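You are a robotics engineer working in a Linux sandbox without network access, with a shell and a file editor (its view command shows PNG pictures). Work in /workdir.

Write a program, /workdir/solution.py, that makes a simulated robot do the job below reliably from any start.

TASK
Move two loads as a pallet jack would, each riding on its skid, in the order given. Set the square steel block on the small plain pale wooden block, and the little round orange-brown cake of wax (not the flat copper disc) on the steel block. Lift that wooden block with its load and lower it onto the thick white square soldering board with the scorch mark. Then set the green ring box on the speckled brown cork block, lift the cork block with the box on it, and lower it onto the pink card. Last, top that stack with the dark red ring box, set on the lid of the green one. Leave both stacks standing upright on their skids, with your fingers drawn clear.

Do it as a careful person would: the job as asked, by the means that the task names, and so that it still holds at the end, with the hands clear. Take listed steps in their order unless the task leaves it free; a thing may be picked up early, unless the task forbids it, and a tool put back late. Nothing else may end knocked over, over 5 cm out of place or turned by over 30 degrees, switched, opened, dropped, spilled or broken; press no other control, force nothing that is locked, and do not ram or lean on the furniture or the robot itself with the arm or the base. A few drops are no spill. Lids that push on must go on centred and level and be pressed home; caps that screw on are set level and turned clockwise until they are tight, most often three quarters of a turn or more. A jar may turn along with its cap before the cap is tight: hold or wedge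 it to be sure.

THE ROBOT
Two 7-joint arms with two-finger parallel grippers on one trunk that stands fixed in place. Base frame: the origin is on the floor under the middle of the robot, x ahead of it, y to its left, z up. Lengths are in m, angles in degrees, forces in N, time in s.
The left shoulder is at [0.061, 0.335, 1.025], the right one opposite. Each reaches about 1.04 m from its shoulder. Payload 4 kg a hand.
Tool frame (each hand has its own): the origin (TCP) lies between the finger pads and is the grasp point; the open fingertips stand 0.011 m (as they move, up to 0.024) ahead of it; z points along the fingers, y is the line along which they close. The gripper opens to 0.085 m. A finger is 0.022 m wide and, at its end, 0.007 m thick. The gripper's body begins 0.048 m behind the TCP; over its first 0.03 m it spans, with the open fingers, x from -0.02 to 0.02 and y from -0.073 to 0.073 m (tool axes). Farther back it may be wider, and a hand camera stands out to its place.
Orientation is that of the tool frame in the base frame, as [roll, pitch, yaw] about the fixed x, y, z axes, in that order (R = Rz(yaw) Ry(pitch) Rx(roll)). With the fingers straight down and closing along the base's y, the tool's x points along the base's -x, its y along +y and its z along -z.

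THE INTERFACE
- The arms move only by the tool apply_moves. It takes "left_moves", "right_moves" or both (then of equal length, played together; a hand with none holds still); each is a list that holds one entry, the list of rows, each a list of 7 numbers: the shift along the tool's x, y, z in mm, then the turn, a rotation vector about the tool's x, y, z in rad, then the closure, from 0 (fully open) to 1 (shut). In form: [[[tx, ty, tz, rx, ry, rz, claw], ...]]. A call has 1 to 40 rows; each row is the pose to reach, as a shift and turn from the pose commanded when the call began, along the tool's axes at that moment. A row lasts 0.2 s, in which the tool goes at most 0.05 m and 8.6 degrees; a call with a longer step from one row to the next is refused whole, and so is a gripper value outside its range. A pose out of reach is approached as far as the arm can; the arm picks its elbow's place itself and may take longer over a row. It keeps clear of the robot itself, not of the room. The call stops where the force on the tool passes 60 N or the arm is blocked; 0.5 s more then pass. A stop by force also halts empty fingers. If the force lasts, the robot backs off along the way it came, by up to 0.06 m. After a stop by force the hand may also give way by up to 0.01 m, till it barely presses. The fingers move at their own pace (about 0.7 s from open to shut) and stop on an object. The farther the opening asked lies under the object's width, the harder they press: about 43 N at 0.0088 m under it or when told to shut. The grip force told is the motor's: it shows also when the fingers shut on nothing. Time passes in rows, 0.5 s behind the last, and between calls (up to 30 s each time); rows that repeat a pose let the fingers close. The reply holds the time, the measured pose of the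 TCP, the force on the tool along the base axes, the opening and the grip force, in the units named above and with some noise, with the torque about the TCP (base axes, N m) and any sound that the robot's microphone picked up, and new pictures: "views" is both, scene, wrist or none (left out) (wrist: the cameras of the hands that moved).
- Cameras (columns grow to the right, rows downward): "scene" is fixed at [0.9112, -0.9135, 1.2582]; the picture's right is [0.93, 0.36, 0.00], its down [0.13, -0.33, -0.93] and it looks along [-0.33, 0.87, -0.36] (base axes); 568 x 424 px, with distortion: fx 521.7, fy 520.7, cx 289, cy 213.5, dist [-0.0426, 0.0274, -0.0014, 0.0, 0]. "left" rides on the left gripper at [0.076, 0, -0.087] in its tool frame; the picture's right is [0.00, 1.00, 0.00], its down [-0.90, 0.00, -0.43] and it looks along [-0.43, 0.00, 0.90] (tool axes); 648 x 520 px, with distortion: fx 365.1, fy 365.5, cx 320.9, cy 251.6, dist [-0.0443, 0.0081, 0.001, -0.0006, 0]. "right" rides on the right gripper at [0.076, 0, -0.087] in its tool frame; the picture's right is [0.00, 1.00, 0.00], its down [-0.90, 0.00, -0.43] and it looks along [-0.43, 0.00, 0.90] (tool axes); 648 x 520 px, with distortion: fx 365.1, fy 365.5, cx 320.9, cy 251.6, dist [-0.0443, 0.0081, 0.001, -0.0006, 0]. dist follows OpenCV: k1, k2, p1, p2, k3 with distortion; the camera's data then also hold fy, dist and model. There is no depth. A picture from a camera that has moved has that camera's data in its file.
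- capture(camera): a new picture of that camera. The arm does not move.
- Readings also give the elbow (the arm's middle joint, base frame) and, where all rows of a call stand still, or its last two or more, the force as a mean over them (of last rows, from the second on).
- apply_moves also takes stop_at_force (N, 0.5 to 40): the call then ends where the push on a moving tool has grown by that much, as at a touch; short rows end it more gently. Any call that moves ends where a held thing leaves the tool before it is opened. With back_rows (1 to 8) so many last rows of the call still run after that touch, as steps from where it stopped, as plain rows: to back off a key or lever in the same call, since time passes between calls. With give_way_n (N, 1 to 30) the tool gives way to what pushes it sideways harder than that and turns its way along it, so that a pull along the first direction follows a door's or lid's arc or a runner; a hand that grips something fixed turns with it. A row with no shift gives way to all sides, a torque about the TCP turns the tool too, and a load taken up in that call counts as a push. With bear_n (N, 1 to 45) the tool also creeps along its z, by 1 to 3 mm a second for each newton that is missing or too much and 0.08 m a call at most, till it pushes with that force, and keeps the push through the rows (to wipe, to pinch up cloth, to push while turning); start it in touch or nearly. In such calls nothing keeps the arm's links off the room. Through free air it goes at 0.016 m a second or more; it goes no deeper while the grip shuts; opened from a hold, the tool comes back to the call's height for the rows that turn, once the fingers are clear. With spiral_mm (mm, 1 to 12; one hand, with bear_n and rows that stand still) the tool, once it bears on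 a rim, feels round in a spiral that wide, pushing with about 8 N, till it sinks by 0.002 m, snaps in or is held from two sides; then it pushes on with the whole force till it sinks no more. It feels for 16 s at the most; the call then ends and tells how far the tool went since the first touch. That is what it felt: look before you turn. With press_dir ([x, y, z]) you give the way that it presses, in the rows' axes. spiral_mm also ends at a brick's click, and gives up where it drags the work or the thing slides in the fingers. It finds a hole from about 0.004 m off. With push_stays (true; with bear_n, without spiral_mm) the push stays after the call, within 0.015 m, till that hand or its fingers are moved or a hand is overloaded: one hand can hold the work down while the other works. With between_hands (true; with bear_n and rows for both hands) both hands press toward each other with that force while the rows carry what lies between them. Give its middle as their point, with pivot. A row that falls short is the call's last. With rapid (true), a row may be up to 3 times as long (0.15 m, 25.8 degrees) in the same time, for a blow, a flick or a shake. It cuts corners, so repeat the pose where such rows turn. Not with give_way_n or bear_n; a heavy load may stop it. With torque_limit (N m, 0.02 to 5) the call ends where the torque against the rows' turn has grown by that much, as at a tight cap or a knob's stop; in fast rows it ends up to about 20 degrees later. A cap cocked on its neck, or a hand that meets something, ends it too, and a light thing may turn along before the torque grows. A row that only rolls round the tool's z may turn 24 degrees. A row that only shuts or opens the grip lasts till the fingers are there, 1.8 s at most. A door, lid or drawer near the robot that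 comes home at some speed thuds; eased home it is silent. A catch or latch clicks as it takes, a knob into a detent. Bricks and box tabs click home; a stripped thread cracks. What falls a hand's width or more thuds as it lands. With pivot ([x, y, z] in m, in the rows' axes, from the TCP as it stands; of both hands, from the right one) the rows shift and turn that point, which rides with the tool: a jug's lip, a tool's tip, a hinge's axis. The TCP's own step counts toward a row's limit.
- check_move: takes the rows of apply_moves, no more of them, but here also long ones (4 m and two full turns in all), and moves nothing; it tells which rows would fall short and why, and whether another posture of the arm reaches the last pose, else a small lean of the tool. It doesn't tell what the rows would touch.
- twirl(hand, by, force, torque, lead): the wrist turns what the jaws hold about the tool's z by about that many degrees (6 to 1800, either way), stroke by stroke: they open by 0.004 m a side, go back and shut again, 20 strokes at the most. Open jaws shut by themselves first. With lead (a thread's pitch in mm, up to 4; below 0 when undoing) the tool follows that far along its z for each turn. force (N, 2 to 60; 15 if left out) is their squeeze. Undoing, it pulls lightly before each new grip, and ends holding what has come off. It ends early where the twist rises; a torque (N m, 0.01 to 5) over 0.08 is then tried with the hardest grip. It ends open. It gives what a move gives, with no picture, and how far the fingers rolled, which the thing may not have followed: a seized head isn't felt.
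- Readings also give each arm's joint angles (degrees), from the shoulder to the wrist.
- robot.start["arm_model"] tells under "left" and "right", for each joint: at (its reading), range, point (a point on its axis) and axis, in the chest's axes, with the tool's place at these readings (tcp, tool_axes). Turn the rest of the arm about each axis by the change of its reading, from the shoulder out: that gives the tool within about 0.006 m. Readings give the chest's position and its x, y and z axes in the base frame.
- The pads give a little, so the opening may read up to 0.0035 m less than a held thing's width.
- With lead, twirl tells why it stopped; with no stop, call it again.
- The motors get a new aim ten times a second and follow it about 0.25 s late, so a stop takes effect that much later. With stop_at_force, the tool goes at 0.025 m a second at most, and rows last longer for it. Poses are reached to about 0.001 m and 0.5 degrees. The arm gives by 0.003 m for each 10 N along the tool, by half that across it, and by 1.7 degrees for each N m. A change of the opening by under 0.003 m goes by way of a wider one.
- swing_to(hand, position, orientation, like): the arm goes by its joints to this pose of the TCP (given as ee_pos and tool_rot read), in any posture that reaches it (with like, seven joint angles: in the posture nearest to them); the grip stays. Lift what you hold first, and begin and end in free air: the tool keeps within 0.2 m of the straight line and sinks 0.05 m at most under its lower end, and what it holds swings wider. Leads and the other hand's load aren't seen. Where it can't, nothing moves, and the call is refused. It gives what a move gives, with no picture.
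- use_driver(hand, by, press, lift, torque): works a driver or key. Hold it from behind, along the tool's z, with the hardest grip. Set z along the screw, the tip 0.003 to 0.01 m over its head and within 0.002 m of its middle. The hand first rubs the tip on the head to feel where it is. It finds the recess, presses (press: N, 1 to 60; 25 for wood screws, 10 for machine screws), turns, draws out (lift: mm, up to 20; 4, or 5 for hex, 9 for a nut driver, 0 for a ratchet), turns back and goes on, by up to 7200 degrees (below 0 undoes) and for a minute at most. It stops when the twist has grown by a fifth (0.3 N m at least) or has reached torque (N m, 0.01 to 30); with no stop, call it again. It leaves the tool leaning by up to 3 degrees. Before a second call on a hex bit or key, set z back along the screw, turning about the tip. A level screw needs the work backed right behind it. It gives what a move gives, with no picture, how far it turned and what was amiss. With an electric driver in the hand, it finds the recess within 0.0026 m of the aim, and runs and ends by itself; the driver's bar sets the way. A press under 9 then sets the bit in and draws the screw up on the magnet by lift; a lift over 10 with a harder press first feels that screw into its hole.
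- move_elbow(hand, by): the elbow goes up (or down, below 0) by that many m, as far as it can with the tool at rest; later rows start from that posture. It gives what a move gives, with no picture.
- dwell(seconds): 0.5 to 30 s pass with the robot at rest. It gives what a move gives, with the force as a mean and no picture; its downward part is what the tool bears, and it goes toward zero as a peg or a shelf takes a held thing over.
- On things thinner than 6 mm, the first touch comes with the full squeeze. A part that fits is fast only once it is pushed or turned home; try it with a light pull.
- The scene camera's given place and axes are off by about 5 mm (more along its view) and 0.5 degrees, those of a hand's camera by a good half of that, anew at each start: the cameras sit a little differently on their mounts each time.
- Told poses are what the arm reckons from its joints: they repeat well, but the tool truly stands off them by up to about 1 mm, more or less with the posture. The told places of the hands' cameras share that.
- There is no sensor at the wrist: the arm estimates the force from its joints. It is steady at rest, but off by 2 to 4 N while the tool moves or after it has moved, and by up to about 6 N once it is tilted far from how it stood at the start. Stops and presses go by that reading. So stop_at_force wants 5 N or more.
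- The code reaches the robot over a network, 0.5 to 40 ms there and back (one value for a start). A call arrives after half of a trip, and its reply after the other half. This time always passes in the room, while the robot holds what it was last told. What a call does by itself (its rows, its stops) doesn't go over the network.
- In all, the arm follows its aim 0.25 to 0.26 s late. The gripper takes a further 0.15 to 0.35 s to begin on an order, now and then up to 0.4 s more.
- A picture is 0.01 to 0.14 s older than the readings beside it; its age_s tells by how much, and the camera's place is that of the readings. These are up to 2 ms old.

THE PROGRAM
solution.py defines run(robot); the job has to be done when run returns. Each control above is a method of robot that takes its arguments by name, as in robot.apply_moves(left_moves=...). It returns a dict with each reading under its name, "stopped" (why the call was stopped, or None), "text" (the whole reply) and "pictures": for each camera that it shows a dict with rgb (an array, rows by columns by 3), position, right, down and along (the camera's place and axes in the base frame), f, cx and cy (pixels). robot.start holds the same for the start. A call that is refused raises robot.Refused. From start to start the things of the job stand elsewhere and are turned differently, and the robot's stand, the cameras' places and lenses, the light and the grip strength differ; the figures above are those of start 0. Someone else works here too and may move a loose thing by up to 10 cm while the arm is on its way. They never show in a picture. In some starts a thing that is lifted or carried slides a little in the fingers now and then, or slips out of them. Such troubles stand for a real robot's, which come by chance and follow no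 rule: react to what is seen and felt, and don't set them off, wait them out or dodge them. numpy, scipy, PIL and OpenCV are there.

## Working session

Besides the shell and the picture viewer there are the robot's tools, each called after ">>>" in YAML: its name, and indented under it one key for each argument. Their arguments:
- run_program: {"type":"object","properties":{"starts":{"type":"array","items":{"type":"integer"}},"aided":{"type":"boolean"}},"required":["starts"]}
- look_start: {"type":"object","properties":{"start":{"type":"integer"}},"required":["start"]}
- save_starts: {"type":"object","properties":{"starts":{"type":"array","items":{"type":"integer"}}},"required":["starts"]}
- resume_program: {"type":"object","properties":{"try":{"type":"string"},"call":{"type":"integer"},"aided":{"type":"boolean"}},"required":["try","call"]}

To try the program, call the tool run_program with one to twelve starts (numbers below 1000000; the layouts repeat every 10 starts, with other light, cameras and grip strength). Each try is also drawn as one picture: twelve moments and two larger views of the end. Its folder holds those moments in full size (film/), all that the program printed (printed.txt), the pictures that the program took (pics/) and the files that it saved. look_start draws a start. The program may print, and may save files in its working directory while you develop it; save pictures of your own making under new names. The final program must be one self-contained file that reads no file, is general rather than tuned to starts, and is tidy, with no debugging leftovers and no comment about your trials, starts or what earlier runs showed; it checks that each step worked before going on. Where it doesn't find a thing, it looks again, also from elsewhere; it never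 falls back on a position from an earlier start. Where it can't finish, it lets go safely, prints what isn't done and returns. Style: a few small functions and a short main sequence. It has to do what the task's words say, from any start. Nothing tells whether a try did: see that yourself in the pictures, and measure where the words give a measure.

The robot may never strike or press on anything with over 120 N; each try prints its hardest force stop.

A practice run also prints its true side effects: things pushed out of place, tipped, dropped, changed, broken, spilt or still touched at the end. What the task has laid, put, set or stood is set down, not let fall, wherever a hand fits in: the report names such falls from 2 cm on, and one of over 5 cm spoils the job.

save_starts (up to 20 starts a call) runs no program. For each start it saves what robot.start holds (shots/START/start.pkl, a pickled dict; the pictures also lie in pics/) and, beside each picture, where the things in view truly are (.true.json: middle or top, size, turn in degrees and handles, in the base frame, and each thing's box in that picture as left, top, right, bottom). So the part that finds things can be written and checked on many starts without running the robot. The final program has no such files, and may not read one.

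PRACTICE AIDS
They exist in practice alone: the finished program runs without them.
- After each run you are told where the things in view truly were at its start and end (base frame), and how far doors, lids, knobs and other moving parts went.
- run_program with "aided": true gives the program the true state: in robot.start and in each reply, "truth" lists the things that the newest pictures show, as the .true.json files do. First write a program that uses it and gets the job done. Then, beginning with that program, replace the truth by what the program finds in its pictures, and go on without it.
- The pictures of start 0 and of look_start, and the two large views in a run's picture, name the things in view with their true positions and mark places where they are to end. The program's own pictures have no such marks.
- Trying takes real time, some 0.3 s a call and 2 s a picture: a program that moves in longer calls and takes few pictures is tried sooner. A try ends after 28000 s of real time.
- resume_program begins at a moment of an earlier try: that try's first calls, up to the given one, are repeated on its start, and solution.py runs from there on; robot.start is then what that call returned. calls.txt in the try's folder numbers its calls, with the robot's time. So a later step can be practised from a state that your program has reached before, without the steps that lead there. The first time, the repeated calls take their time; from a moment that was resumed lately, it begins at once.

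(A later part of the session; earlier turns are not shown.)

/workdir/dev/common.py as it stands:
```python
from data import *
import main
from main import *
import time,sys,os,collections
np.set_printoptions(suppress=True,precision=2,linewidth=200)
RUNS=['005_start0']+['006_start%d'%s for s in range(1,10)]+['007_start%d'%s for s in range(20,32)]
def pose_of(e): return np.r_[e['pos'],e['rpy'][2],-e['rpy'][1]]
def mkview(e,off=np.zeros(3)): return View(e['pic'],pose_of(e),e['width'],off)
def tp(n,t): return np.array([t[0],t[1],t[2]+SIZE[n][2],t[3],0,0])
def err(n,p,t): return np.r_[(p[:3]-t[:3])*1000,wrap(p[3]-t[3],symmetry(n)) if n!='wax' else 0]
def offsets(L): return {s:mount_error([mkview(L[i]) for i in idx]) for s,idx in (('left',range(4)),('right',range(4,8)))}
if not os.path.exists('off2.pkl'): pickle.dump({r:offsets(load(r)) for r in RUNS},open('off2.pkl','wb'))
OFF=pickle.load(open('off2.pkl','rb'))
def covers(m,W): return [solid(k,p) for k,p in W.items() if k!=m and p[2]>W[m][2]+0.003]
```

View /workdir/runs/022_start300/film.png

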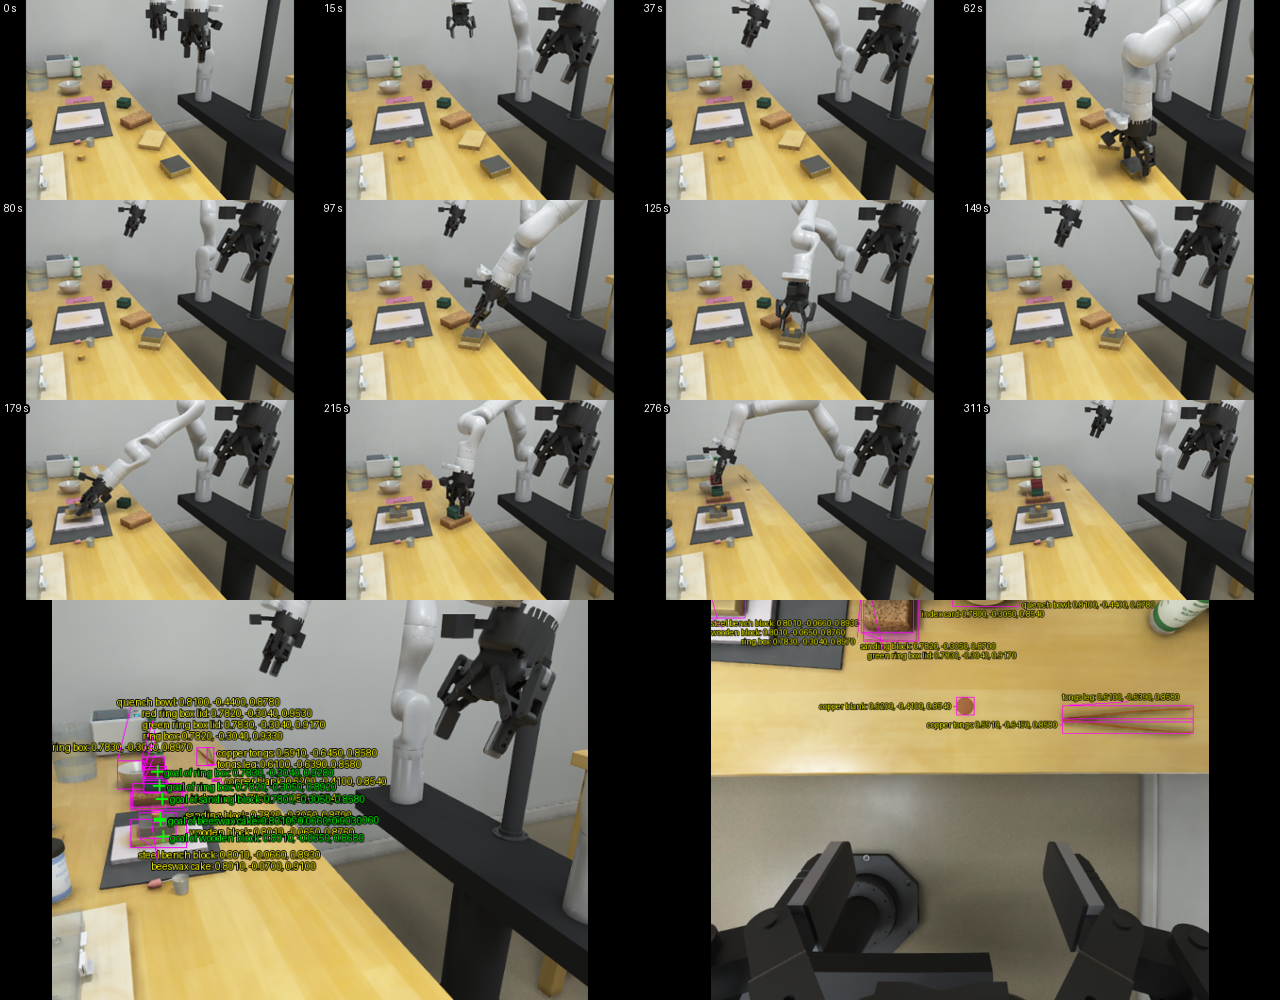

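View /workdir/runs/022_start302/film.png

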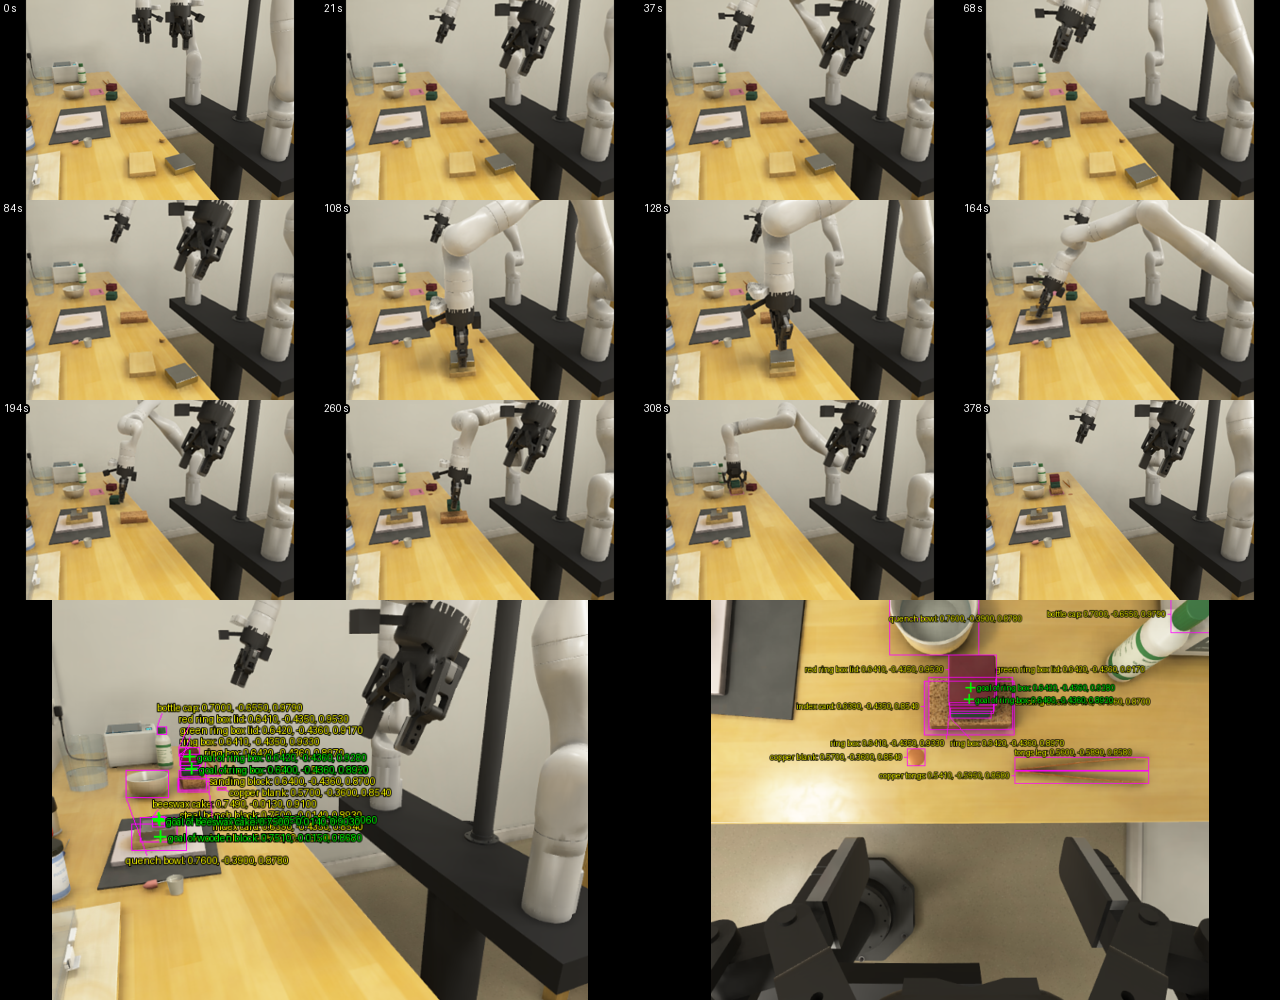

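```bash
cd /workdir; ls runs/022_start300 runs/022_start300/film; sed -n 55,100p runs/022_start300/calls.txt | cut -c1-220; cat dev/pics.py
```

```text
runs/022_start300:
calls.txt
film
film.png
pics
printed.txt
solution.py

runs/022_start300/film:
00_0s.png
01_15s.png
02_37s.png
03_62s.png
04_80s.png
05_97s.png
06_125s.png
07_149s.png
08_179s.png
09_215s.png
10_276s.png
11_311s.png
55 108.0 s apply_moves
56 108.0 s capture
57 111.0 s apply_moves
58 111.1 s check_move
59 116.4 s apply_moves
60 116.4 s capture
61 118.0 s apply_moves
62 118.0 s capture
63 121.8 s apply_moves
64 121.8 s capture
65 123.2 s apply_moves
66 125.1 s apply_moves
67 126.1 s apply_moves
68 128.5 s apply_moves
69 133.8 s apply_moves
70 136.5 s apply_moves
71 136.5 s capture
72 138.6 s apply_moves
73 138.7 s capture
74 141.6 s apply_moves
75 141.6 s capture
76 143.7 s apply_moves
77 143.7 s capture
78 147.3 s apply_moves
79 147.3 s capture
80 149.4 s apply_moves
81 149.4 s capture
82 152.3 s apply_moves
83 152.4 s capture
84 154.5 s apply_moves
85 154.5 s capture
86 158.1 s check_move
87 163.7 s apply_moves
88 163.7 s capture
89 165.3 s apply_moves
90 165.3 s capture
91 169.1 s apply_moves
92 169.1 s capture
93 170.6 s apply_moves
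94 172.5 s apply_moves
95 177.8 s apply_moves
96 177.8 s capture
97 179.0 s apply_moves
98 182.9 s apply_moves
99 184.5 s apply_moves
100 186.4 s apply_moves
from common import *
import json
def entries(run):
    out=[]
    for f in sorted(glob.glob(f'/workdir/runs/{run}/pics/*.json')):
        n,side=os.path.basename(f)[:-5].split('_')
        if n=='000' or side=='scene' or 'true' in side: continue
        p=json.load(open(f)); p['rgb']=cv2.imread(f[:-5]+'.png')[:,:,::-1].copy()
        r,d,a=(np.array(p[k]) for k in ('right','down','along')); s,c=0.4316,0.9021
        x=-c*d-s*a; z=-s*d+c*a; R=Rotation.from_matrix(np.c_[x,r,z]); ang=R.as_euler('xyz',degrees=True)
        pos=np.array(p['position'])-R.apply([0.076,0,-0.087])
        out.append(dict(n=int(n),side=side,pic=p,pose=np.r_[pos,ang[2],-ang[1]],width=0.0851))
    return out
def sviews(E):
    vs=[]
    for own in (E[:4],E[4:8]):
        g=balance([e['pic'] for e in own])
        m=mount_error([View(e['pic'],e['pose'],e['width'],g) for e in own]); vs+=[View(e['pic'],e['pose'],e['width'],g,m) for e in own]
    return vs
def lsurveys(run):
    L=load(run); idx=[i for i,e in enumerate(L) if e['tag'].startswith('survey')][::8]
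    for i in idx:
        T=L[i+7]['all']; yield i,L[i:i+8],{n:np.r_[t[:4],0,0] for n,t in T.items()},{n:t[4] for n,t in T.items()}
def show(b,vs):
    for n,p in b.places.items(): print('  ',n,p.round(3).tolist(),'q %.2f'%Fit(n,vs,b.solids(p[2]+0.003)).quality(p))
```

>>> run_program:
  starts: [1310,2311,3312,4313,5314,6315,7316,8317,9318,10319,11322,12327]

```text
start 1310: the program ran to its end; ended at 264 s after 148 calls; force stops 0; side effects: none; picture: runs/023_start1310/film.png
truly, at the start (base frame, m): steel bench block middle [0.587, 0.345, 0.862], turned 95.0 degrees; wooden block middle [0.591, 0.185, 0.861], turned -126.0 degrees; beeswax cake middle [0.822, 0.195, 0.86], turned -64.0 degrees; steel bench block top [0.587, 0.345, 0.872], turned 87.0 degrees; soldering board top [0.801, -0.065, 0.868], turned -90.0 degrees; ring box middle [0.6, -0.149, 0.865], turned 140.0 degrees; sanding block middle [0.599, 0.03, 0.868], turned 23.0 degrees; index card middle [0.78, -0.305, 0.854], turned -2.0 degrees; ring box middle [0.615, -0.457, 0.865], turned 159.0 degrees; green ring box lid middle [0.6, -0.149, 0.885], turned to -0.0 degrees (shut 0.0, open 95.0); copper blank middle [0.62, -0.41, 0.854], turned -90.0 degrees; red ring box lid middle [0.615, -0.457, 0.885], turned to -0.0 degrees (shut 0.0, open 95.0); small cup middle [0.786, 0.132, 0.866], turned -90.0 degrees; polishing point middle [0.809, 0.1, 0.86], turned -82.0 degrees
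truly, at the end (base frame, m): steel bench block middle [0.799, -0.062, 0.893], turned -3.0 degrees; wooden block middle [0.799, -0.064, 0.876], turned 177.0 degrees; beeswax cake middle [0.799, -0.063, 0.91], turned -127.0 degrees; steel bench block top [0.799, -0.062, 0.903], turned -11.0 degrees; soldering board top [0.801, -0.065, 0.868], turned -90.0 degrees; ring box middle [0.78, -0.303, 0.897], turned 87.0 degrees; sanding block middle [0.78, -0.304, 0.87], turned -2.0 degrees; index card middle [0.78, -0.305, 0.854], turned -3.0 degrees; ring box middle [0.78, -0.304, 0.933], turned 87.0 degrees; green ring box lid middle [0.78, -0.303, 0.917], turned to -0.0 degrees (shut 0.0, open 95.0); copper blank middle [0.62, -0.41, 0.854], turned -90.0 degrees; copper tongs middle [0.591, -0.645, 0.858], turned -90.0 degrees; red ring box lid middle [0.78, -0.304, 0.953], turned to -0.0 degrees (shut 0.0, open 95.0); tongs leg middle [0.61, -0.639, 0.858], turned to -0.0 degrees (shut 0.0, open 10.0); bottle cap middle [0.75, -0.705, 0.979], turned -90.0 degrees; quench bowl middle [0.81, -0.44, 0.878], turned -90.0 degrees
truly, parts that move: green ring box lid turns from 0 (shut) to 95 (open) degrees: -0 at the start, -0 to -0 on the way, -0 at the end; red ring box lid turns from 0 (shut) to 95 (open) degrees: -0 at the start, -0 to -0 on the way, -0 at the end; tongs leg turns from 0 (shut) to 10 (open) degrees: -0 at the start, -0 to -0 on the way, -0 at the end; findings box catch turns from 0 (shut) to 80 (open) degrees: -0 at the start, -0 to -0 on the way, -0 at the end; findings box lid turns from 0 (shut) to 100 (open) degrees: -0 at the start, -0 to -0 on the way, -0 at the end; igniter button slides from 0 (shut) to 5 (open) mm: -0 at the start, -0 to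 -0 on the way, -0 at the end
Both stacks stand in place.

start 2311: the program ran to its end; ended at 270 s after 159 calls; force stops 0; side effects: none; picture: runs/023_start2311/film.png
truly, at the start (base frame, m): steel bench block middle [0.542, 0.421, 0.862], turned 130.0 degrees; wooden block middle [0.671, 0.286, 0.861], turned -16.0 degrees; beeswax cake middle [0.825, 0.117, 0.86], turned -161.0 degrees; steel bench block top [0.542, 0.421, 0.872], turned 122.0 degrees; soldering board top [0.751, -0.065, 0.868], turned -90.0 degrees; ring box middle [0.653, -0.371, 0.865], turned 14.0 degrees; sanding block middle [0.53, 0.128, 0.868], turned 82.0 degrees; index card middle [0.553, -0.13, 0.854], turned -26.0 degrees; ring box middle [0.641, -0.508, 0.865], turned 85.0 degrees; green ring box lid middle [0.653, -0.371, 0.885], turned to -0.0 degrees (shut 0.0, open 95.0); copper blank middle [0.57, -0.41, 0.854], turned -90.0 degrees; slate tile middle [0.742, -0.078, 0.855], turned -96.0 degrees; soldering board middle [0.751, -0.065, 0.862], turned -94.0 degrees
truly, at the end (base frame, m): steel bench block middle [0.752, -0.063, 0.893], turned 87.0 degrees; wooden block middle [0.751, -0.064, 0.876], turned -4.0 degrees; beeswax cake middle [0.752, -0.064, 0.91], turned -150.0 degrees; steel bench block top [0.752, -0.063, 0.903], turned 79.0 degrees; soldering board top [0.751, -0.065, 0.868], turned -90.0 degrees; ring box middle [0.554, -0.128, 0.897], turned 154.0 degrees; sanding block middle [0.556, -0.13, 0.87], turned 153.0 degrees; index card middle [0.553, -0.13, 0.854], turned -26.0 degrees; ring box middle [0.555, -0.126, 0.933], turned 64.0 degrees; green ring box lid middle [0.554, -0.128, 0.917], turned to -0.0 degrees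 (shut 0.0, open 95.0); copper blank middle [0.57, -0.41, 0.854], turned -90.0 degrees; copper tongs middle [0.541, -0.645, 0.858], turned -90.0 degrees; tongs leg middle [0.56, -0.639, 0.858], turned to -0.0 degrees (shut 0.0, open 10.0); bottle cap middle [0.7, -0.705, 0.979], turned -90.0 degrees; quench bowl middle [0.76, -0.44, 0.878], turned -90.0 degrees; red ring box lid middle [0.555, -0.126, 0.953], turned to -0.0 degrees (shut 0.0, open 95.0)
truly, parts that move: green ring box lid turns from 0 (shut) to 95 (open) degrees: -0 at the start, -0 to -0 on the way, -0 at the end; red ring box lid turns from 0 (shut) to 95 (open) degrees: -0 at the start, -0 to -0 on the way, -0 at the end; tongs leg turns from 0 (shut) to 10 (open) degrees: -0 at the start, -0 to -0 on the way, -0 at the end; findings box catch turns from 0 (shut) to 80 (open) degrees: -0 at the start, -0 to -0 on the way, -0 at the end; igniter button slides from 0 (shut) to 5 (open) mm: -0 at the start, -0 to -0 on the way, -0 at the end; findings box lid turns from 0 (shut) to 100 (open) degrees: -0 at the start, -0 to -0 on the way, -0 at the end
Both stacks stand in place.

start 3312: the program ran to its end; ended at 382 s after 193 calls; force stops 0; side effects: none; picture: runs/023_start3312/film.png
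truly, at the start (base frame, m): steel bench block middle [0.505, 0.395, 0.862], turned -87.0 degrees; wooden block middle [0.604, 0.352, 0.861], turned -103.0 degrees; beeswax cake middle [0.498, 0.246, 0.86], turned 128.0 degrees; steel bench block top [0.505, 0.395, 0.872], turned -95.0 degrees; soldering board top [0.751, -0.015, 0.868], turned -90.0 degrees; ring box middle [0.577, -0.274, 0.865], turned 155.0 degrees; sanding block middle [0.54, 0.036, 0.868], turned -12.0 degrees; index card middle [0.639, -0.435, 0.854], turned 90.0 degrees; ring box middle [0.548, -0.444, 0.865], turned -126.0 degrees; green ring box lid middle [0.577, -0.274, 0.885], turned to -0.0 degrees (shut 0.0, open 95.0); copper blank middle [0.57, -0.36, 0.854], turned -90.0 degrees; red ring box lid middle [0.548, -0.444, 0.885], turned to -0.0 degrees (shut 0.0, open 95.0); small cup middle [0.736, 0.182, 0.866], turned -90.0 degrees; polishing point middle [0.759, 0.15, 0.86], turned -82.0 degrees; soldering board middle [0.751, -0.015, 0.862], turned -94.0 degrees; slate tile middle [0.742, -0.028, 0.855], turned -96.0 degrees
truly, at the end (base frame, m): steel bench block middle [0.75, -0.014, 0.893], turned 177.0 degrees; wooden block middle [0.751, -0.015, 0.876], turned 176.0 degrees; beeswax cake middle [0.75, -0.014, 0.91], turned 50.0 degrees; steel bench block top [0.75, -0.014, 0.903], turned 169.0 degrees; soldering board top [0.751, -0.015, 0.868], turned -90.0 degrees; ring box middle [0.64, -0.435, 0.897], turned 91.0 degrees; sanding block middle [0.639, -0.437, 0.87], turned -90.0 degrees; index card middle [0.639, -0.435, 0.854], turned 90.0 degrees; ring box middle [0.641, -0.435, 0.933], turned -89.0 degrees; green ring box lid middle [0.64, -0.435, 0.917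], turned to -0.0 degrees (shut 0.0, open 95.0); red ring box lid middle [0.642, -0.435, 0.956], turned to 6.7 degrees (shut 0.0, open 95.0); copper blank middle [0.57, -0.36, 0.854], turned -90.0 degrees; copper tongs middle [0.541, -0.595, 0.858], turned -90.0 degrees; tongs leg middle [0.56, -0.589, 0.858], turned to -0.0 degrees (shut 0.0, open 10.0); bottle cap middle [0.7, -0.655, 0.979], turned -90.0 degrees; quench bowl middle [0.76, -0.39, 0.878], turned -90.0 degrees
truly, parts that move: green ring box lid turns from 0 (shut) to 95 (open) degrees: -0 at the start, -0 to -0 on the way, -0 at the end; red ring box lid turns from 0 (shut) to 95 (open) degrees: -0 at the start, -0 to 6.8 on the way, 6.7 at the end; tongs leg turns from 0 (shut) to 10 (open) degrees: -0 at the start, -0 to -0 on the way, -0 at the end; findings box catch turns from 0 (shut) to 80 (open) degrees: -0 at the start, -0 to -0 on the way, -0 at the end; igniter button slides from 0 (shut) to 5 (open) mm: -0 at the start, -0 to -0 on the way, -0 at the end; gas slider slides from 0 (shut) to 8 (open) mm: 0 at the start, 0 to 0 on the way, 0 at the end
Looking again: the green is not as it should be.
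Looking again: the lying green is not as it should be.
Both stacks stand in place.

start 4313: the program ran to its end; ended at 265 s after 148 calls; force stops 0; side effects: none; picture: runs/023_start4313/film.png
truly, at the start (base frame, m): steel bench block middle [0.574, 0.343, 0.862], turned -47.0 degrees; wooden block middle [0.679, 0.151, 0.861], turned -83.0 degrees; beeswax cake middle [0.707, 0.368, 0.86], turned 177.0 degrees; steel bench block top [0.574, 0.343, 0.872], turned -55.0 degrees; soldering board top [0.801, -0.065, 0.868], turned -90.0 degrees; ring box middle [0.622, -0.185, 0.865], turned -111.0 degrees; sanding block middle [0.577, 0.021, 0.868], turned 77.0 degrees; index card middle [0.71, -0.29, 0.854], turned 0.0 degrees; ring box middle [0.615, -0.339, 0.865], turned -12.0 degrees; green ring box lid middle [0.622, -0.185, 0.885], turned to -0.0 degrees (shut 0.0, open 95.0); red ring box lid middle [0.615, -0.339, 0.885], turned to -0.0 degrees (shut 0.0, open 95.0); small cup middle [0.786, 0.132, 0.866], turned -90.0 degrees; copper blank middle [0.62, -0.41, 0.854], turned -90.0 degrees; slate tile middle [0.792, -0.078, 0.855], turned -96.0 degrees; polishing point middle [0.809, 0.1, 0.86], turned -82.0 degrees; soldering board middle [0.801, -0.065, 0.862], turned -94.0 degrees
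truly, at the end (base frame, m): steel bench block middle [0.804, -0.068, 0.893], turned -4.0 degrees; wooden block middle [0.804, -0.069, 0.876], turned -3.0 degrees; beeswax cake middle [0.802, -0.068, 0.91], turned -113.0 degrees; steel bench block top [0.804, -0.068, 0.903], turned -12.0 degrees; soldering board top [0.801, -0.065, 0.868], turned -90.0 degrees; ring box middle [0.712, -0.292, 0.897], turned 179.0 degrees; sanding block middle [0.711, -0.292, 0.87], turned 0.0 degrees; index card middle [0.71, -0.29, 0.854], turned 0.0 degrees; ring box middle [0.713, -0.292, 0.933], turned -91.0 degrees; green ring box lid middle [0.712, -0.292, 0.917], turned to -0.0 degrees (shut 0.0, open 95.0); copper blank middle [0.62, -0.41, 0.854], turned -90.0 degrees; red ring box lid middle [0.713, -0.292, 0.953], turned to -0.0 degrees (shut 0.0, open 95.0); copper tongs middle [0.591, -0.645, 0.858], turned -90.0 degrees; tongs leg middle [0.61, -0.639, 0.858], turned to -0.0 degrees (shut 0.0, open 10.0); bottle cap middle [0.75, -0.705, 0.979], turned -90.0 degrees; quench bowl middle [0.81, -0.44, 0.878], turned -90.0 degrees
truly, parts that move: green ring box lid turns from 0 (shut) to 95 (open) degrees: -0 at the start, -0 to -0 on the way, -0 at the end; red ring box lid turns from 0 (shut) to 95 (open) degrees: -0 at the start, -0 to -0 on the way, -0 at the end; tongs leg turns from 0 (shut) to 10 (open) degrees: -0 at the start, -0 to -0 on the way, -0 at the end; findings box catch turns from 0 (shut) to 80 (open) degrees: -0 at the start, -0 to -0 on the way, -0 at the end; findings box lid turns from 0 (shut) to 100 (open) degrees: -0 at the start, -0 to -0 on the way, -0 at the end; igniter button slides from 0 (shut) to 5 (open) mm: -0 at the start, -0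 to -0 on the way, -0 at the end
Both stacks stand in place.

start 5314: the program ran to its end; ended at 254 s after 147 calls; force stops 0; side effects: none; picture: runs/023_start5314/film.png
truly, at the start (base frame, m): steel bench block middle [0.722, 0.441, 0.862], turned 94.0 degrees; wooden block middle [0.717, 0.24, 0.861], turned -117.0 degrees; beeswax cake middle [0.634, 0.248, 0.86], turned 2.0 degrees; steel bench block top [0.722, 0.441, 0.872], turned 86.0 degrees; soldering board top [0.801, -0.115, 0.868], turned -90.0 degrees; ring box middle [0.556, -0.189, 0.865], turned -68.0 degrees; sanding block middle [0.588, -0.092, 0.868], turned -172.0 degrees; index card middle [0.692, -0.338, 0.854], turned -172.0 degrees; ring box middle [0.684, -0.447, 0.865], turned 114.0 degrees; green ring box lid middle [0.556, -0.189, 0.885], turned to -0.0 degrees (shut 0.0, open 95.0); small cup middle [0.786, 0.082, 0.866], turned -90.0 degrees
truly, at the end (base frame, m): steel bench block middle [0.8, -0.115, 0.893], turned -5.0 degrees; wooden block middle [0.799, -0.115, 0.876], turned 176.0 degrees; beeswax cake middle [0.8, -0.115, 0.91], turned -63.0 degrees; steel bench block top [0.8, -0.115, 0.903], turned -13.0 degrees; soldering board top [0.801, -0.115, 0.868], turned -90.0 degrees; ring box middle [0.69, -0.336, 0.897], turned -82.0 degrees; sanding block middle [0.691, -0.338, 0.87], turned -173.0 degrees; index card middle [0.692, -0.338, 0.854], turned -172.0 degrees; ring box middle [0.689, -0.335, 0.933], turned 98.0 degrees; green ring box lid middle [0.69, -0.336, 0.917], turned to -0.0 degrees (shut 0.0, open 95.0); red ring box lid middle [0.689, -0.335, 0.953], turned to -0.0 degrees (shut 0.0, open 95.0); copper blank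 middle [0.62, -0.46, 0.854], turned -90.0 degrees; copper tongs middle [0.591, -0.695, 0.858], turned -90.0 degrees; tongs leg middle [0.61, -0.689, 0.858], turned to -0.0 degrees (shut 0.0, open 10.0); quench bowl middle [0.81, -0.49, 0.878], turned -90.0 degrees
truly, parts that move: green ring box lid turns from 0 (shut) to 95 (open) degrees: -0 at the start, -0 to -0 on the way, -0 at the end; red ring box lid turns from 0 (shut) to 95 (open) degrees: -0 at the start, -0 to -0 on the way, -0 at the end; findings box catch turns from 0 (shut) to 80 (open) degrees: -0 at the start, -0 to -0 on the way, -0 at the end; igniter button slides from 0 (shut) to 5 (open) mm: -0 at the start, -0 to -0 on the way, -0 at the end; tongs leg turns from 0 (shut) to 10 (open) degrees: -0 at the start, -0 to -0 on the way, -0 at the end; findings box lid turns from 0 (shut) to 100 (open) degrees: -0 at the start, -0 to -0 on the way, -0 at the end
Both stacks stand in place.

start 6315: the program ran to its end; ended at 272 s after 153 calls; force stops 0; side effects: none; picture: runs/023_start6315/film.png
truly, at the start (base frame, m): steel bench block middle [0.799, 0.216, 0.862], turned 154.0 degrees; wooden block middle [0.631, 0.184, 0.861], turned 43.0 degrees; beeswax cake middle [0.71, 0.338, 0.86], turned 163.0 degrees; steel bench block top [0.799, 0.216, 0.872], turned 146.0 degrees; soldering board top [0.801, -0.065, 0.868], turned -90.0 degrees; ring box middle [0.613, -0.218, 0.865], turned -75.0 degrees; sanding block middle [0.591, -0.113, 0.868], turned 93.0 degrees; index card middle [0.767, -0.328, 0.854], turned -3.0 degrees; ring box middle [0.557, -0.499, 0.865], turned -76.0 degrees; green ring box lid middle [0.613, -0.218, 0.885], turned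 to -0.0 degrees (shut 0.0, open 95.0); copper blank middle [0.62, -0.41, 0.854], turned -90.0 degrees; red ring box lid middle [0.557, -0.499, 0.885], turned to -0.0 degrees (shut 0.0, open 95.0)
truly, at the end (base frame, m): steel bench block middle [0.8, -0.066, 0.893], turned 85.0 degrees; wooden block middle [0.8, -0.066, 0.876], turned -5.0 degrees; beeswax cake middle [0.8, -0.065, 0.91], turned 99.0 degrees; steel bench block top [0.8, -0.066, 0.903], turned 77.0 degrees; soldering board top [0.801, -0.065, 0.868], turned -90.0 degrees; ring box middle [0.767, -0.329, 0.897], turned -93.0 degrees; sanding block middle [0.768, -0.329, 0.87], turned -3.0 degrees; index card middle [0.767, -0.328, 0.854], turned -3.0 degrees; ring box middle [0.767, -0.329, 0.933], turned -94.0 degrees; green ring box lid middle [0.767, -0.329, 0.917], turned to -0.0 degrees (shut 0.0, open 95.0); copper blank middle [0.62, -0.41, 0.854], turned -90.0 degrees; red ring box lid middle [0.767, -0.329, 0.953], turned to -0.0 degrees (shut 0.0, open 95.0); copper tongs middle [0.591, -0.645, 0.858], turned -90.0 degrees; tongs leg middle [0.61, -0.639, 0.858], turned to -0.0 degrees (shut 0.0, open 10.0); bottle cap middle [0.75, -0.705, 0.979], turned -90.0 degrees; quench bowl middle [0.81, -0.44, 0.878], turned -90.0 degrees
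truly, parts that move: green ring box lid turns from 0 (shut) to 95 (open) degrees: -0 at the start, -0 to -0 on the way, -0 at the end; red ring box lid turns from 0 (shut) to 95 (open) degrees: -0 at the start, -0 to -0 on the way, -0 at the end; tongs leg turns from 0 (shut) to 10 (open) degrees: -0 at the start, -0 to -0 on the way, -0 at the end; findings box catch turns from 0 (shut) to 80 (open) degrees: -0 at the start, -0 to -0 on the way, -0 at the end; findings box lid turns from 0 (shut) to 100 (open) degrees: -0 at the start, -0 to -0 on the way, -0 at the end; igniter button slides from 0 (shut) to 5 (open) mm: -0 at the start, -0 to -0 on the way, -0 at the end
Both stacks stand in place.

start 7316: the program ran to its end; ended at 257 s after 146 calls; force stops 0; side effects: none; picture: runs/023_start7316/film.png
truly, at the start (base frame, m): steel bench block middle [0.695, 0.39, 0.862], turned -141.0 degrees; wooden block middle [0.652, 0.225, 0.861], turned 89.0 degrees; beeswax cake middle [0.751, 0.303, 0.86], turned 29.0 degrees; steel bench block top [0.695, 0.39, 0.872], turned -149.0 degrees; soldering board top [0.751, -0.015, 0.868], turned -90.0 degrees; ring box middle [0.519, -0.352, 0.865], turned 65.0 degrees; sanding block middle [0.564, 0.005, 0.868], turned -68.0 degrees; index card middle [0.561, -0.128, 0.856], turned -166.0 degrees; ring box middle [0.653, -0.328, 0.865], turned 153.0 degrees; green ring box lid middle [0.519, -0.352, 0.885], turned to -0.0 degrees (shut 0.0, open 95.0); copper blank middle [0.57, -0.36, 0.854], turned -90.0 degrees; red ring box lid middle [0.653, -0.328, 0.885], turned to -0.0 degrees (shut 0.0, open 95.0); small cup middle [0.736, 0.182, 0.866], turned -90.0 degrees; polishing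 point middle [0.759, 0.15, 0.86], turned -82.0 degrees; soldering board middle [0.751, -0.015, 0.862], turned -94.0 degrees; slate tile middle [0.742, -0.028, 0.855], turned -96.0 degrees
truly, at the end (base frame, m): steel bench block middle [0.749, -0.017, 0.893], turned -94.0 degrees; wooden block middle [0.749, -0.016, 0.876], turned 176.0 degrees; beeswax cake middle [0.75, -0.018, 0.91], turned 115.0 degrees; steel bench block top [0.749, -0.017, 0.903], turned -102.0 degrees; soldering board top [0.751, -0.015, 0.868], turned -90.0 degrees; ring box middle [0.559, -0.125, 0.898], turned 13.0 degrees; sanding block middle [0.56, -0.128, 0.872], turned -167.0 degrees; index card middle [0.561, -0.127, 0.856], turned -168.0 degrees; ring box middle [0.559, -0.125, 0.934], turned -167.0 degrees; green ring box lid middle [0.559, -0.125, 0.918], turned to -0.0 degrees (shut 0.0, open 95.0); copper blank middle [0.57, -0.36, 0.854], turned -90.0 degrees; copper tongs middle [0.541, -0.595, 0.858], turned -90.0 degrees; tongs leg middle [0.56, -0.589, 0.858], turned to -0.0 degrees (shut 0.0, open 10.0); bottle cap middle [0.7, -0.655, 0.979], turned -90.0 degrees; cleaning solution bottle middle [0.7, -0.655, 0.918], turned -90.0 degrees; quench bowl middle [0.76, -0.39, 0.878], turned -90.0 degrees
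truly, parts that move: green ring box lid turns from 0 (shut) to 95 (open) degrees: -0 at the start, -0 to 0.1 on the way, -0 at the end; red ring box lid turns from 0 (shut) to 95 (open) degrees: -0 at the start, -0 to 0.1 on the way, -0 at the end; tongs leg turns from 0 (shut) to 10 (open) degrees: -0 at the start, -0 to -0 on the way, -0 at the end; findings box catch turns from 0 (shut) to 80 (open) degrees: -0 at the start, -0 to -0 on the way, -0 at the end; igniter button slides from 0 (shut) to 5 (open) mm: -0 at the start, -0 to -0 on the way, -0 at the end; findings box lid turns from 0 (shut) to 100 (open) degrees: -0 at the start, -0 to -0 on the way, -0 at the end
Both stacks stand in place.

start 8317: the program ran to its end; ended at 317 s after 181 calls; force stops 0; side effects: none; picture: runs/023_start8317/film.png
truly, at the start (base frame, m): steel bench block middle [0.523, 0.316, 0.862], turned -170.0 degrees; wooden block middle [0.665, 0.284, 0.861], turned 37.0 degrees; beeswax cake middle [0.655, 0.117, 0.86], turned -17.0 degrees; steel bench block top [0.523, 0.316, 0.872], turned -178.0 degrees; soldering board top [0.751, -0.065, 0.868], turned -90.0 degrees; ring box middle [0.583, -0.007, 0.865], turned -88.0 degrees; sanding block middle [0.544, 0.098, 0.868], turned -152.0 degrees; index card middle [0.651, -0.293, 0.856], turned -160.0 degrees; ring box middle [0.523, -0.095, 0.865], turned 165.0 degrees; green ring box lid middle [0.583, -0.007, 0.885], turned to -0.0 degrees (shut 0.0, open 95.0); red ring box lid middle [0.523, -0.095, 0.885], turned to -0.0 degrees (shut 0.0, open 95.0); copper blank middle [0.57, -0.41, 0.854], turned -90.0 degrees; small cup middle [0.736, 0.132, 0.866], turned -90.0 degrees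; slate tile middle [0.742, -0.078, 0.855], turned -96.0 degrees; soldering board middle [0.751, -0.065, 0.862], turned -94.0 degrees; polishing point middle [0.759, 0.1, 0.86], turned -82.0 degrees
truly, at the end (base frame, m): steel bench block middle [0.75, -0.067, 0.893], turned 176.0 degrees; wooden block middle [0.752, -0.064, 0.876], turned -4.0 degrees; beeswax cake middle [0.75, -0.067, 0.91], turned -55.0 degrees; steel bench block top [0.75, -0.067, 0.903], turned 168.0 degrees; soldering board top [0.751, -0.065, 0.868], turned -90.0 degrees; ring box middle [0.653, -0.294, 0.897], turned -71.0 degrees; sanding block middle [0.653, -0.293, 0.87], turned -160.0 degrees; index card middle [0.653, -0.296, 0.854], turned -162.0 degrees; ring box middle [0.651, -0.293, 0.933], turned -160.0 degrees; green ring box lid middle [0.653, -0.294, 0.917], turned to -0.0 degrees (shut 0.0, open 95.0); red ring box lid middle [0.651, -0.293, 0.953], turned to -0.0 degrees (shut 0.0, open 95.0); copper blank middle [0.57, -0.41, 0.854], turned -90.0 degrees; copper tongs middle [0.541, -0.645, 0.858], turned -90.0 degrees; tongs leg middle [0.56, -0.639, 0.858], turned to -0.0 degrees (shut 0.0, open 10.0); quench bowl middle [0.76, -0.44, 0.878], turned -90.0 degrees; bottle cap middle [0.7, -0.705, 0.979], turned -90.0 degrees
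truly, parts that move: green ring box lid turns from 0 (shut) to 95 (open) degrees: -0 at the start, -0 to -0 on the way, -0 at the end; red ring box lid turns from 0 (shut) to 95 (open) degrees: -0 at the start, -0 to -0 on the way, -0 at the end; tongs leg turns from 0 (shut) to 10 (open) degrees: -0 at the start, -0 to -0 on the way, -0 at the end; findings box catch turns from 0 (shut) to 80 (open) degrees: -0 at the start, -0 to -0 on the way, -0 at the end; findings box lid turns from 0 (shut) to 100 (open) degrees: -0 at the start, -0 to -0 on the way, -0 at the end
Looking again: the left hand did not arrive: stopped in row 10 (left hand): the held thing left the tool; the commanded pose is now the measured one.
Both stacks stand in place.

start 9318: the program ran to its end; ended at 264 s after 150 calls; force stops 0; side effects: none; picture: runs/023_start9318/film.png
truly, at the start (base frame, m): steel bench block middle [0.603, 0.445, 0.862], turned -157.0 degrees; wooden block middle [0.67, 0.184, 0.861], turned -110.0 degrees; beeswax cake middle [0.839, 0.364, 0.86], turned 81.0 degrees; steel bench block top [0.603, 0.445, 0.872], turned -165.0 degrees; soldering board top [0.801, -0.065, 0.868], turned -90.0 degrees; ring box middle [0.551, -0.133, 0.865], turned -85.0 degrees; sanding block middle [0.594, -0.015, 0.868], turned 87.0 degrees; index card middle [0.628, -0.492, 0.854], turned 177.0 degrees; ring box middle [0.632, -0.196, 0.865], turned -125.0 degrees; green ring box lid middle [0.551, -0.133, 0.885], turned to -0.0 degrees (shut 0.0, open 95.0); red ring box lid middle [0.632, -0.196, 0.885], turned to -0.0 degrees (shut 0.0, open 95.0); copper blank middle [0.62, -0.41, 0.854], turned -90.0 degrees; small cup middle [0.786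, 0.132, 0.866], turned -90.0 degrees; slate tile middle [0.792, -0.078, 0.855], turned -96.0 degrees; soldering board middle [0.801, -0.065, 0.862], turned -94.0 degrees
truly, at the end (base frame, m): steel bench block middle [0.799, -0.066, 0.893], turned 87.0 degrees; wooden block middle [0.798, -0.067, 0.876], turned 176.0 degrees; beeswax cake middle [0.799, -0.065, 0.91], turned 3.0 degrees; steel bench block top [0.799, -0.066, 0.903], turned 79.0 degrees; soldering board top [0.801, -0.065, 0.868], turned -90.0 degrees; ring box middle [0.625, -0.494, 0.897], turned 177.0 degrees; sanding block middle [0.622, -0.493, 0.87], turned -4.0 degrees; index card middle [0.628, -0.492, 0.854], turned 177.0 degrees; ring box middle [0.626, -0.494, 0.933], turned -93.0 degrees; green ring box lid middle [0.625, -0.494, 0.917], turned to -0.0 degrees (shut 0.0, open 95.0); red ring box lid middle [0.626, -0.494, 0.953], turned to -0.0 degrees (shut 0.0, open 95.0); copper blank middle [0.62, -0.41, 0.854], turned -90.0 degrees; copper tongs middle [0.591, -0.645, 0.858], turned -90.0 degrees; tongs leg middle [0.61, -0.639, 0.858], turned to -0.0 degrees (shut 0.0, open 10.0); bottle cap middle [0.75, -0.705, 0.979], turned -90.0 degrees; quench bowl middle [0.81, -0.44, 0.878], turned -90.0 degrees
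truly, parts that move: green ring box lid turns from 0 (shut) to 95 (open) degrees: -0 at the start, -0 to 0.2 on the way, -0 at the end; red ring box lid turns from 0 (shut) to 95 (open) degrees: -0 at the start, -0 to -0 on the way, -0 at the end; tongs leg turns from 0 (shut) to 10 (open) degrees: -0 at the start, -0 to -0 on the way, -0 at the end; findings box catch turns from 0 (shut) to 80 (open) degrees: -0 at the start, -0 to -0 on the way, -0 at the end; findings box lid turns from 0 (shut) to 100 (open) degrees: -0 at the start, -0 to -0 on the way, -0 at the end; igniter button slides from 0 (shut) to 5 (open) mm: -0 at the start, -0 to -0 on the way, -0 at the end
Both stacks stand in place.

start 10319: the program ran to its end; ended at 264 s after 149 calls; force stops 0; side effects: none; picture: runs/023_start10319/film.png
truly, at the start (base frame, m): steel bench block middle [0.794, 0.258, 0.862], turned 165.0 degrees; wooden block middle [0.627, 0.065, 0.861], turned 54.0 degrees; beeswax cake middle [0.87, 0.139, 0.86], turned -133.0 degrees; steel bench block top [0.794, 0.258, 0.872], turned 157.0 degrees; soldering board top [0.851, -0.115, 0.868], turned -90.0 degrees; ring box middle [0.603, -0.192, 0.865], turned 74.0 degrees; sanding block middle [0.628, -0.047, 0.868], turned 175.0 degrees; index card middle [0.829, -0.348, 0.856], turned -29.0 degrees; ring box middle [0.678, -0.376, 0.865], turned 9.0 degrees; green ring box lid middle [0.603, -0.192, 0.885], turned to -0.0 degrees (shut 0.0, open 95.0); red ring box lid middle [0.678, -0.376, 0.885], turned to -0.0 degrees (shut 0.0, open 95.0)
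truly, at the end (base frame, m): steel bench block middle [0.852, -0.117, 0.893], turned 84.0 degrees; wooden block middle [0.851, -0.116, 0.876], turned -5.0 degrees; beeswax cake middle [0.852, -0.116, 0.91], turned 163.0 degrees; steel bench block top [0.852, -0.117, 0.903], turned 76.0 degrees; soldering board top [0.851, -0.115, 0.868], turned -90.0 degrees; ring box middle [0.832, -0.351, 0.897], turned 61.0 degrees; sanding block middle [0.831, -0.351, 0.87], turned 151.0 degrees; index card middle [0.829, -0.35, 0.854], turned -25.0 degrees; ring box middle [0.832, -0.351, 0.933], turned -29.0 degrees; green ring box lid middle [0.832, -0.351, 0.917], turned to -0.0 degrees (shut 0.0, open 95.0); copper blank middle [0.67, -0.46, 0.854], turned -90.0 degrees; red ring box lid middle [0.832, -0.351, 0.953], turned to -0.0 degrees (shut 0.0, open 95.0); copper tongs middle [0.641, -0.695, 0.858], turned -90.0 degrees; tongs leg middle [0.66, -0.689, 0.858], turned to -0.0 degrees (shut 0.0, open 10.0); quench bowl middle [0.86, -0.49, 0.878], turned -90.0 degrees; bottle cap middle [0.8, -0.755, 0.979], turned -90.0 degrees
truly, parts that move: green ring box lid turns from 0 (shut) to 95 (open) degrees: -0 at the start, -0 to -0 on the way, -0 at the end; red ring box lid turns from 0 (shut) to 95 (open) degrees: -0 at the start, -0 to -0 on the way, -0 at the end; tongs leg turns from 0 (shut) to 10 (open) degrees: -0 at the start, -0 to -0 on the way, -0 at the end; findings box catch turns from 0 (shut) to 80 (open) degrees: -0 at the start, -0 to -0 on the way, -0 at the end; findings box lid turns from 0 (shut) to 100 (open) degrees: -0 at the start, -0 to -0 on the way, -0 at the end; gas slider slides from 0 (shut) to 8 (open) mm: 0 at the start, 0 to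 0 on the way, 0 at the end; igniter button slides from 0 (shut) to 5 (open) mm: -0 at the start, -0 to -0 on the way, -0 at the end
Both stacks stand in place.

start 11322: the program ran to its end; ended at 311 s after 172 calls; force stops 0; side effects: none; picture: runs/023_start11322/film.png
truly, at the start (base frame, m): steel bench block middle [0.505, 0.395, 0.862], turned -87.0 degrees; wooden block middle [0.604, 0.352, 0.861], turned -103.0 degrees; beeswax cake middle [0.498, 0.246, 0.86], turned 128.0 degrees; steel bench block top [0.505, 0.395, 0.872], turned -95.0 degrees; soldering board top [0.751, -0.015, 0.868], turned -90.0 degrees; ring box middle [0.577, -0.274, 0.865], turned 155.0 degrees; sanding block middle [0.54, 0.036, 0.868], turned -12.0 degrees; index card middle [0.639, -0.435, 0.854], turned 90.0 degrees; ring box middle [0.548, -0.444, 0.865], turned -126.0 degrees; green ring box lid middle [0.577, -0.274, 0.885], turned to -0.0 degrees (shut 0.0, open 95.0); copper blank middle [0.57, -0.36, 0.854], turned -90.0 degrees; red ring box lid middle [0.548, -0.444, 0.885], turned to -0.0 degrees (shut 0.0, open 95.0); small cup middle [0.736, 0.182, 0.866], turned -90.0 degrees; polishing point middle [0.759, 0.15, 0.86], turned -82.0 degrees; soldering board middle [0.751, -0.015, 0.862], turned -94.0 degrees; slate tile middle [0.742, -0.028, 0.855], turned -96.0 degrees
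truly, at the end (base frame, m): steel bench block middle [0.751, -0.014, 0.893], turned 176.0 degrees; wooden block middle [0.751, -0.015, 0.876], turned 176.0 degrees; beeswax cake middle [0.751, -0.013, 0.91], turned 49.0 degrees; steel bench block top [0.751, -0.014, 0.903], turned 168.0 degrees; soldering board top [0.751, -0.015, 0.868], turned -90.0 degrees; ring box middle [0.639, -0.436, 0.897], turned 89.0 degrees; sanding block middle [0.638, -0.436, 0.87], turned -90.0 degrees; index card middle [0.639, -0.435, 0.854], turned 90.0 degrees; ring box middle [0.638, -0.436, 0.933], turned 179.0 degrees; green ring box lid middle [0.639, -0.436, 0.917], turned to -0.0 degrees (shut 0.0, open 95.0); red ring box lid middle [0.638, -0.436, 0.953], turned to -0.0 degrees (shut 0.0, open 95.0); copper blank middle [0.57, -0.36, 0.854], turned -90.0 degrees; copper tongs middle [0.541, -0.595, 0.858], turned -90.0 degrees; tongs leg middle [0.56, -0.589, 0.858], turned to -0.0 degrees (shut 0.0, open 10.0); bottle cap middle [0.7, -0.655, 0.979], turned -90.0 degrees; quench bowl middle [0.76, -0.39, 0.878], turned -90.0 degrees
truly, parts that move: green ring box lid turns from 0 (shut) to 95 (open) degrees: -0 at the start, -0 to -0 on the way, -0 at the end; red ring box lid turns from 0 (shut) to 95 (open) degrees: -0 at the start, -0 to -0 on the way, -0 at the end; tongs leg turns from 0 (shut) to 10 (open) degrees: -0 at the start, -0 to -0 on the way, -0 at the end; findings box catch turns from 0 (shut) to 80 (open) degrees: -0 at the start, -0 to -0 on the way, -0 at the end; igniter button slides from 0 (shut) to 5 (open) mm: -0 at the start, -0 to -0 on the way, -0 at the end
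Looking again: the red is not as it should be.
Both stacks stand in place.

start 12327: the program ran to its end; ended at 277 s after 152 calls; force stops 0; side effects: none; picture: runs/023_start12327/film.png
truly, at the start (base frame, m): steel bench block middle [0.523, 0.316, 0.862], turned -170.0 degrees; wooden block middle [0.665, 0.284, 0.861], turned 37.0 degrees; beeswax cake middle [0.655, 0.117, 0.86], turned -17.0 degrees; steel bench block top [0.523, 0.316, 0.872], turned -178.0 degrees; soldering board top [0.751, -0.065, 0.868], turned -90.0 degrees; ring box middle [0.583, -0.007, 0.865], turned -88.0 degrees; sanding block middle [0.544, 0.098, 0.868], turned -152.0 degrees; index card middle [0.651, -0.293, 0.856], turned -160.0 degrees; ring box middle [0.523, -0.095, 0.865], turned 165.0 degrees; green ring box lid middle [0.583, -0.007, 0.885], turned to -0.0 degrees (shut 0.0, open 95.0); red ring box lid middle [0.523, -0.095, 0.885], turned to -0.0 degrees (shut 0.0, open 95.0); copper blank middle [0.57, -0.41, 0.854], turned -90.0 degrees; small cup middle [0.736, 0.132, 0.866], turned -90.0 degrees; slate tile middle [0.742, -0.078, 0.855], turned -96.0 degrees; soldering board middle [0.751, -0.065, 0.862], turned -94.0 degrees
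truly, at the end (base frame, m): steel bench block middle [0.749, -0.064, 0.893], turned 176.0 degrees; wooden block middle [0.751, -0.062, 0.876], turned -5.0 degrees; beeswax cake middle [0.749, -0.064, 0.91], turned -57.0 degrees; steel bench block top [0.749, -0.064, 0.903], turned 168.0 degrees; soldering board top [0.751, -0.065, 0.868], turned -90.0 degrees; ring box middle [0.652, -0.29, 0.897], turned -71.0 degrees; sanding block middle [0.651, -0.29, 0.87], turned -160.0 degrees; index card middle [0.651, -0.295, 0.854], turned -164.0 degrees; ring box middle [0.651, -0.291, 0.933], turned -160.0 degrees; green ring box lid middle [0.652, -0.29, 0.917], turned to -0.0 degrees (shut 0.0, open 95.0); red ring box lid middle [0.651, -0.291, 0.953], turned to -0.0 degrees (shut 0.0, open 95.0); copper blank middle [0.57, -0.41, 0.854], turned -90.0 degrees; copper tongs middle [0.541, -0.645, 0.858], turned -90.0 degrees; tongs leg middle [0.56, -0.639, 0.858], turned to -0.0 degrees (shut 0.0, open 10.0); bottle cap middle [0.7, -0.705, 0.979], turned -90.0 degrees; quench bowl middle [0.76, -0.44, 0.878], turned -90.0 degrees
truly, parts that move: green ring box lid turns from 0 (shut) to 95 (open) degrees: -0 at the start, -0 to -0 on the way, -0 at the end; red ring box lid turns from 0 (shut) to 95 (open) degrees: -0 at the start, -0 to -0 on the way, -0 at the end; tongs leg turns from 0 (shut) to 10 (open) degrees: -0 at the start, -0 to -0 on the way, -0 at the end; findings box catch turns from 0 (shut) to 80 (open) degrees: -0 at the start, -0 to -0 on the way, -0 at the end; findings box lid turns from 0 (shut) to 100 (open) degrees: -0 at the start, -0 to -0 on the way, -0 at the end
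Both stacks stand in place.
```

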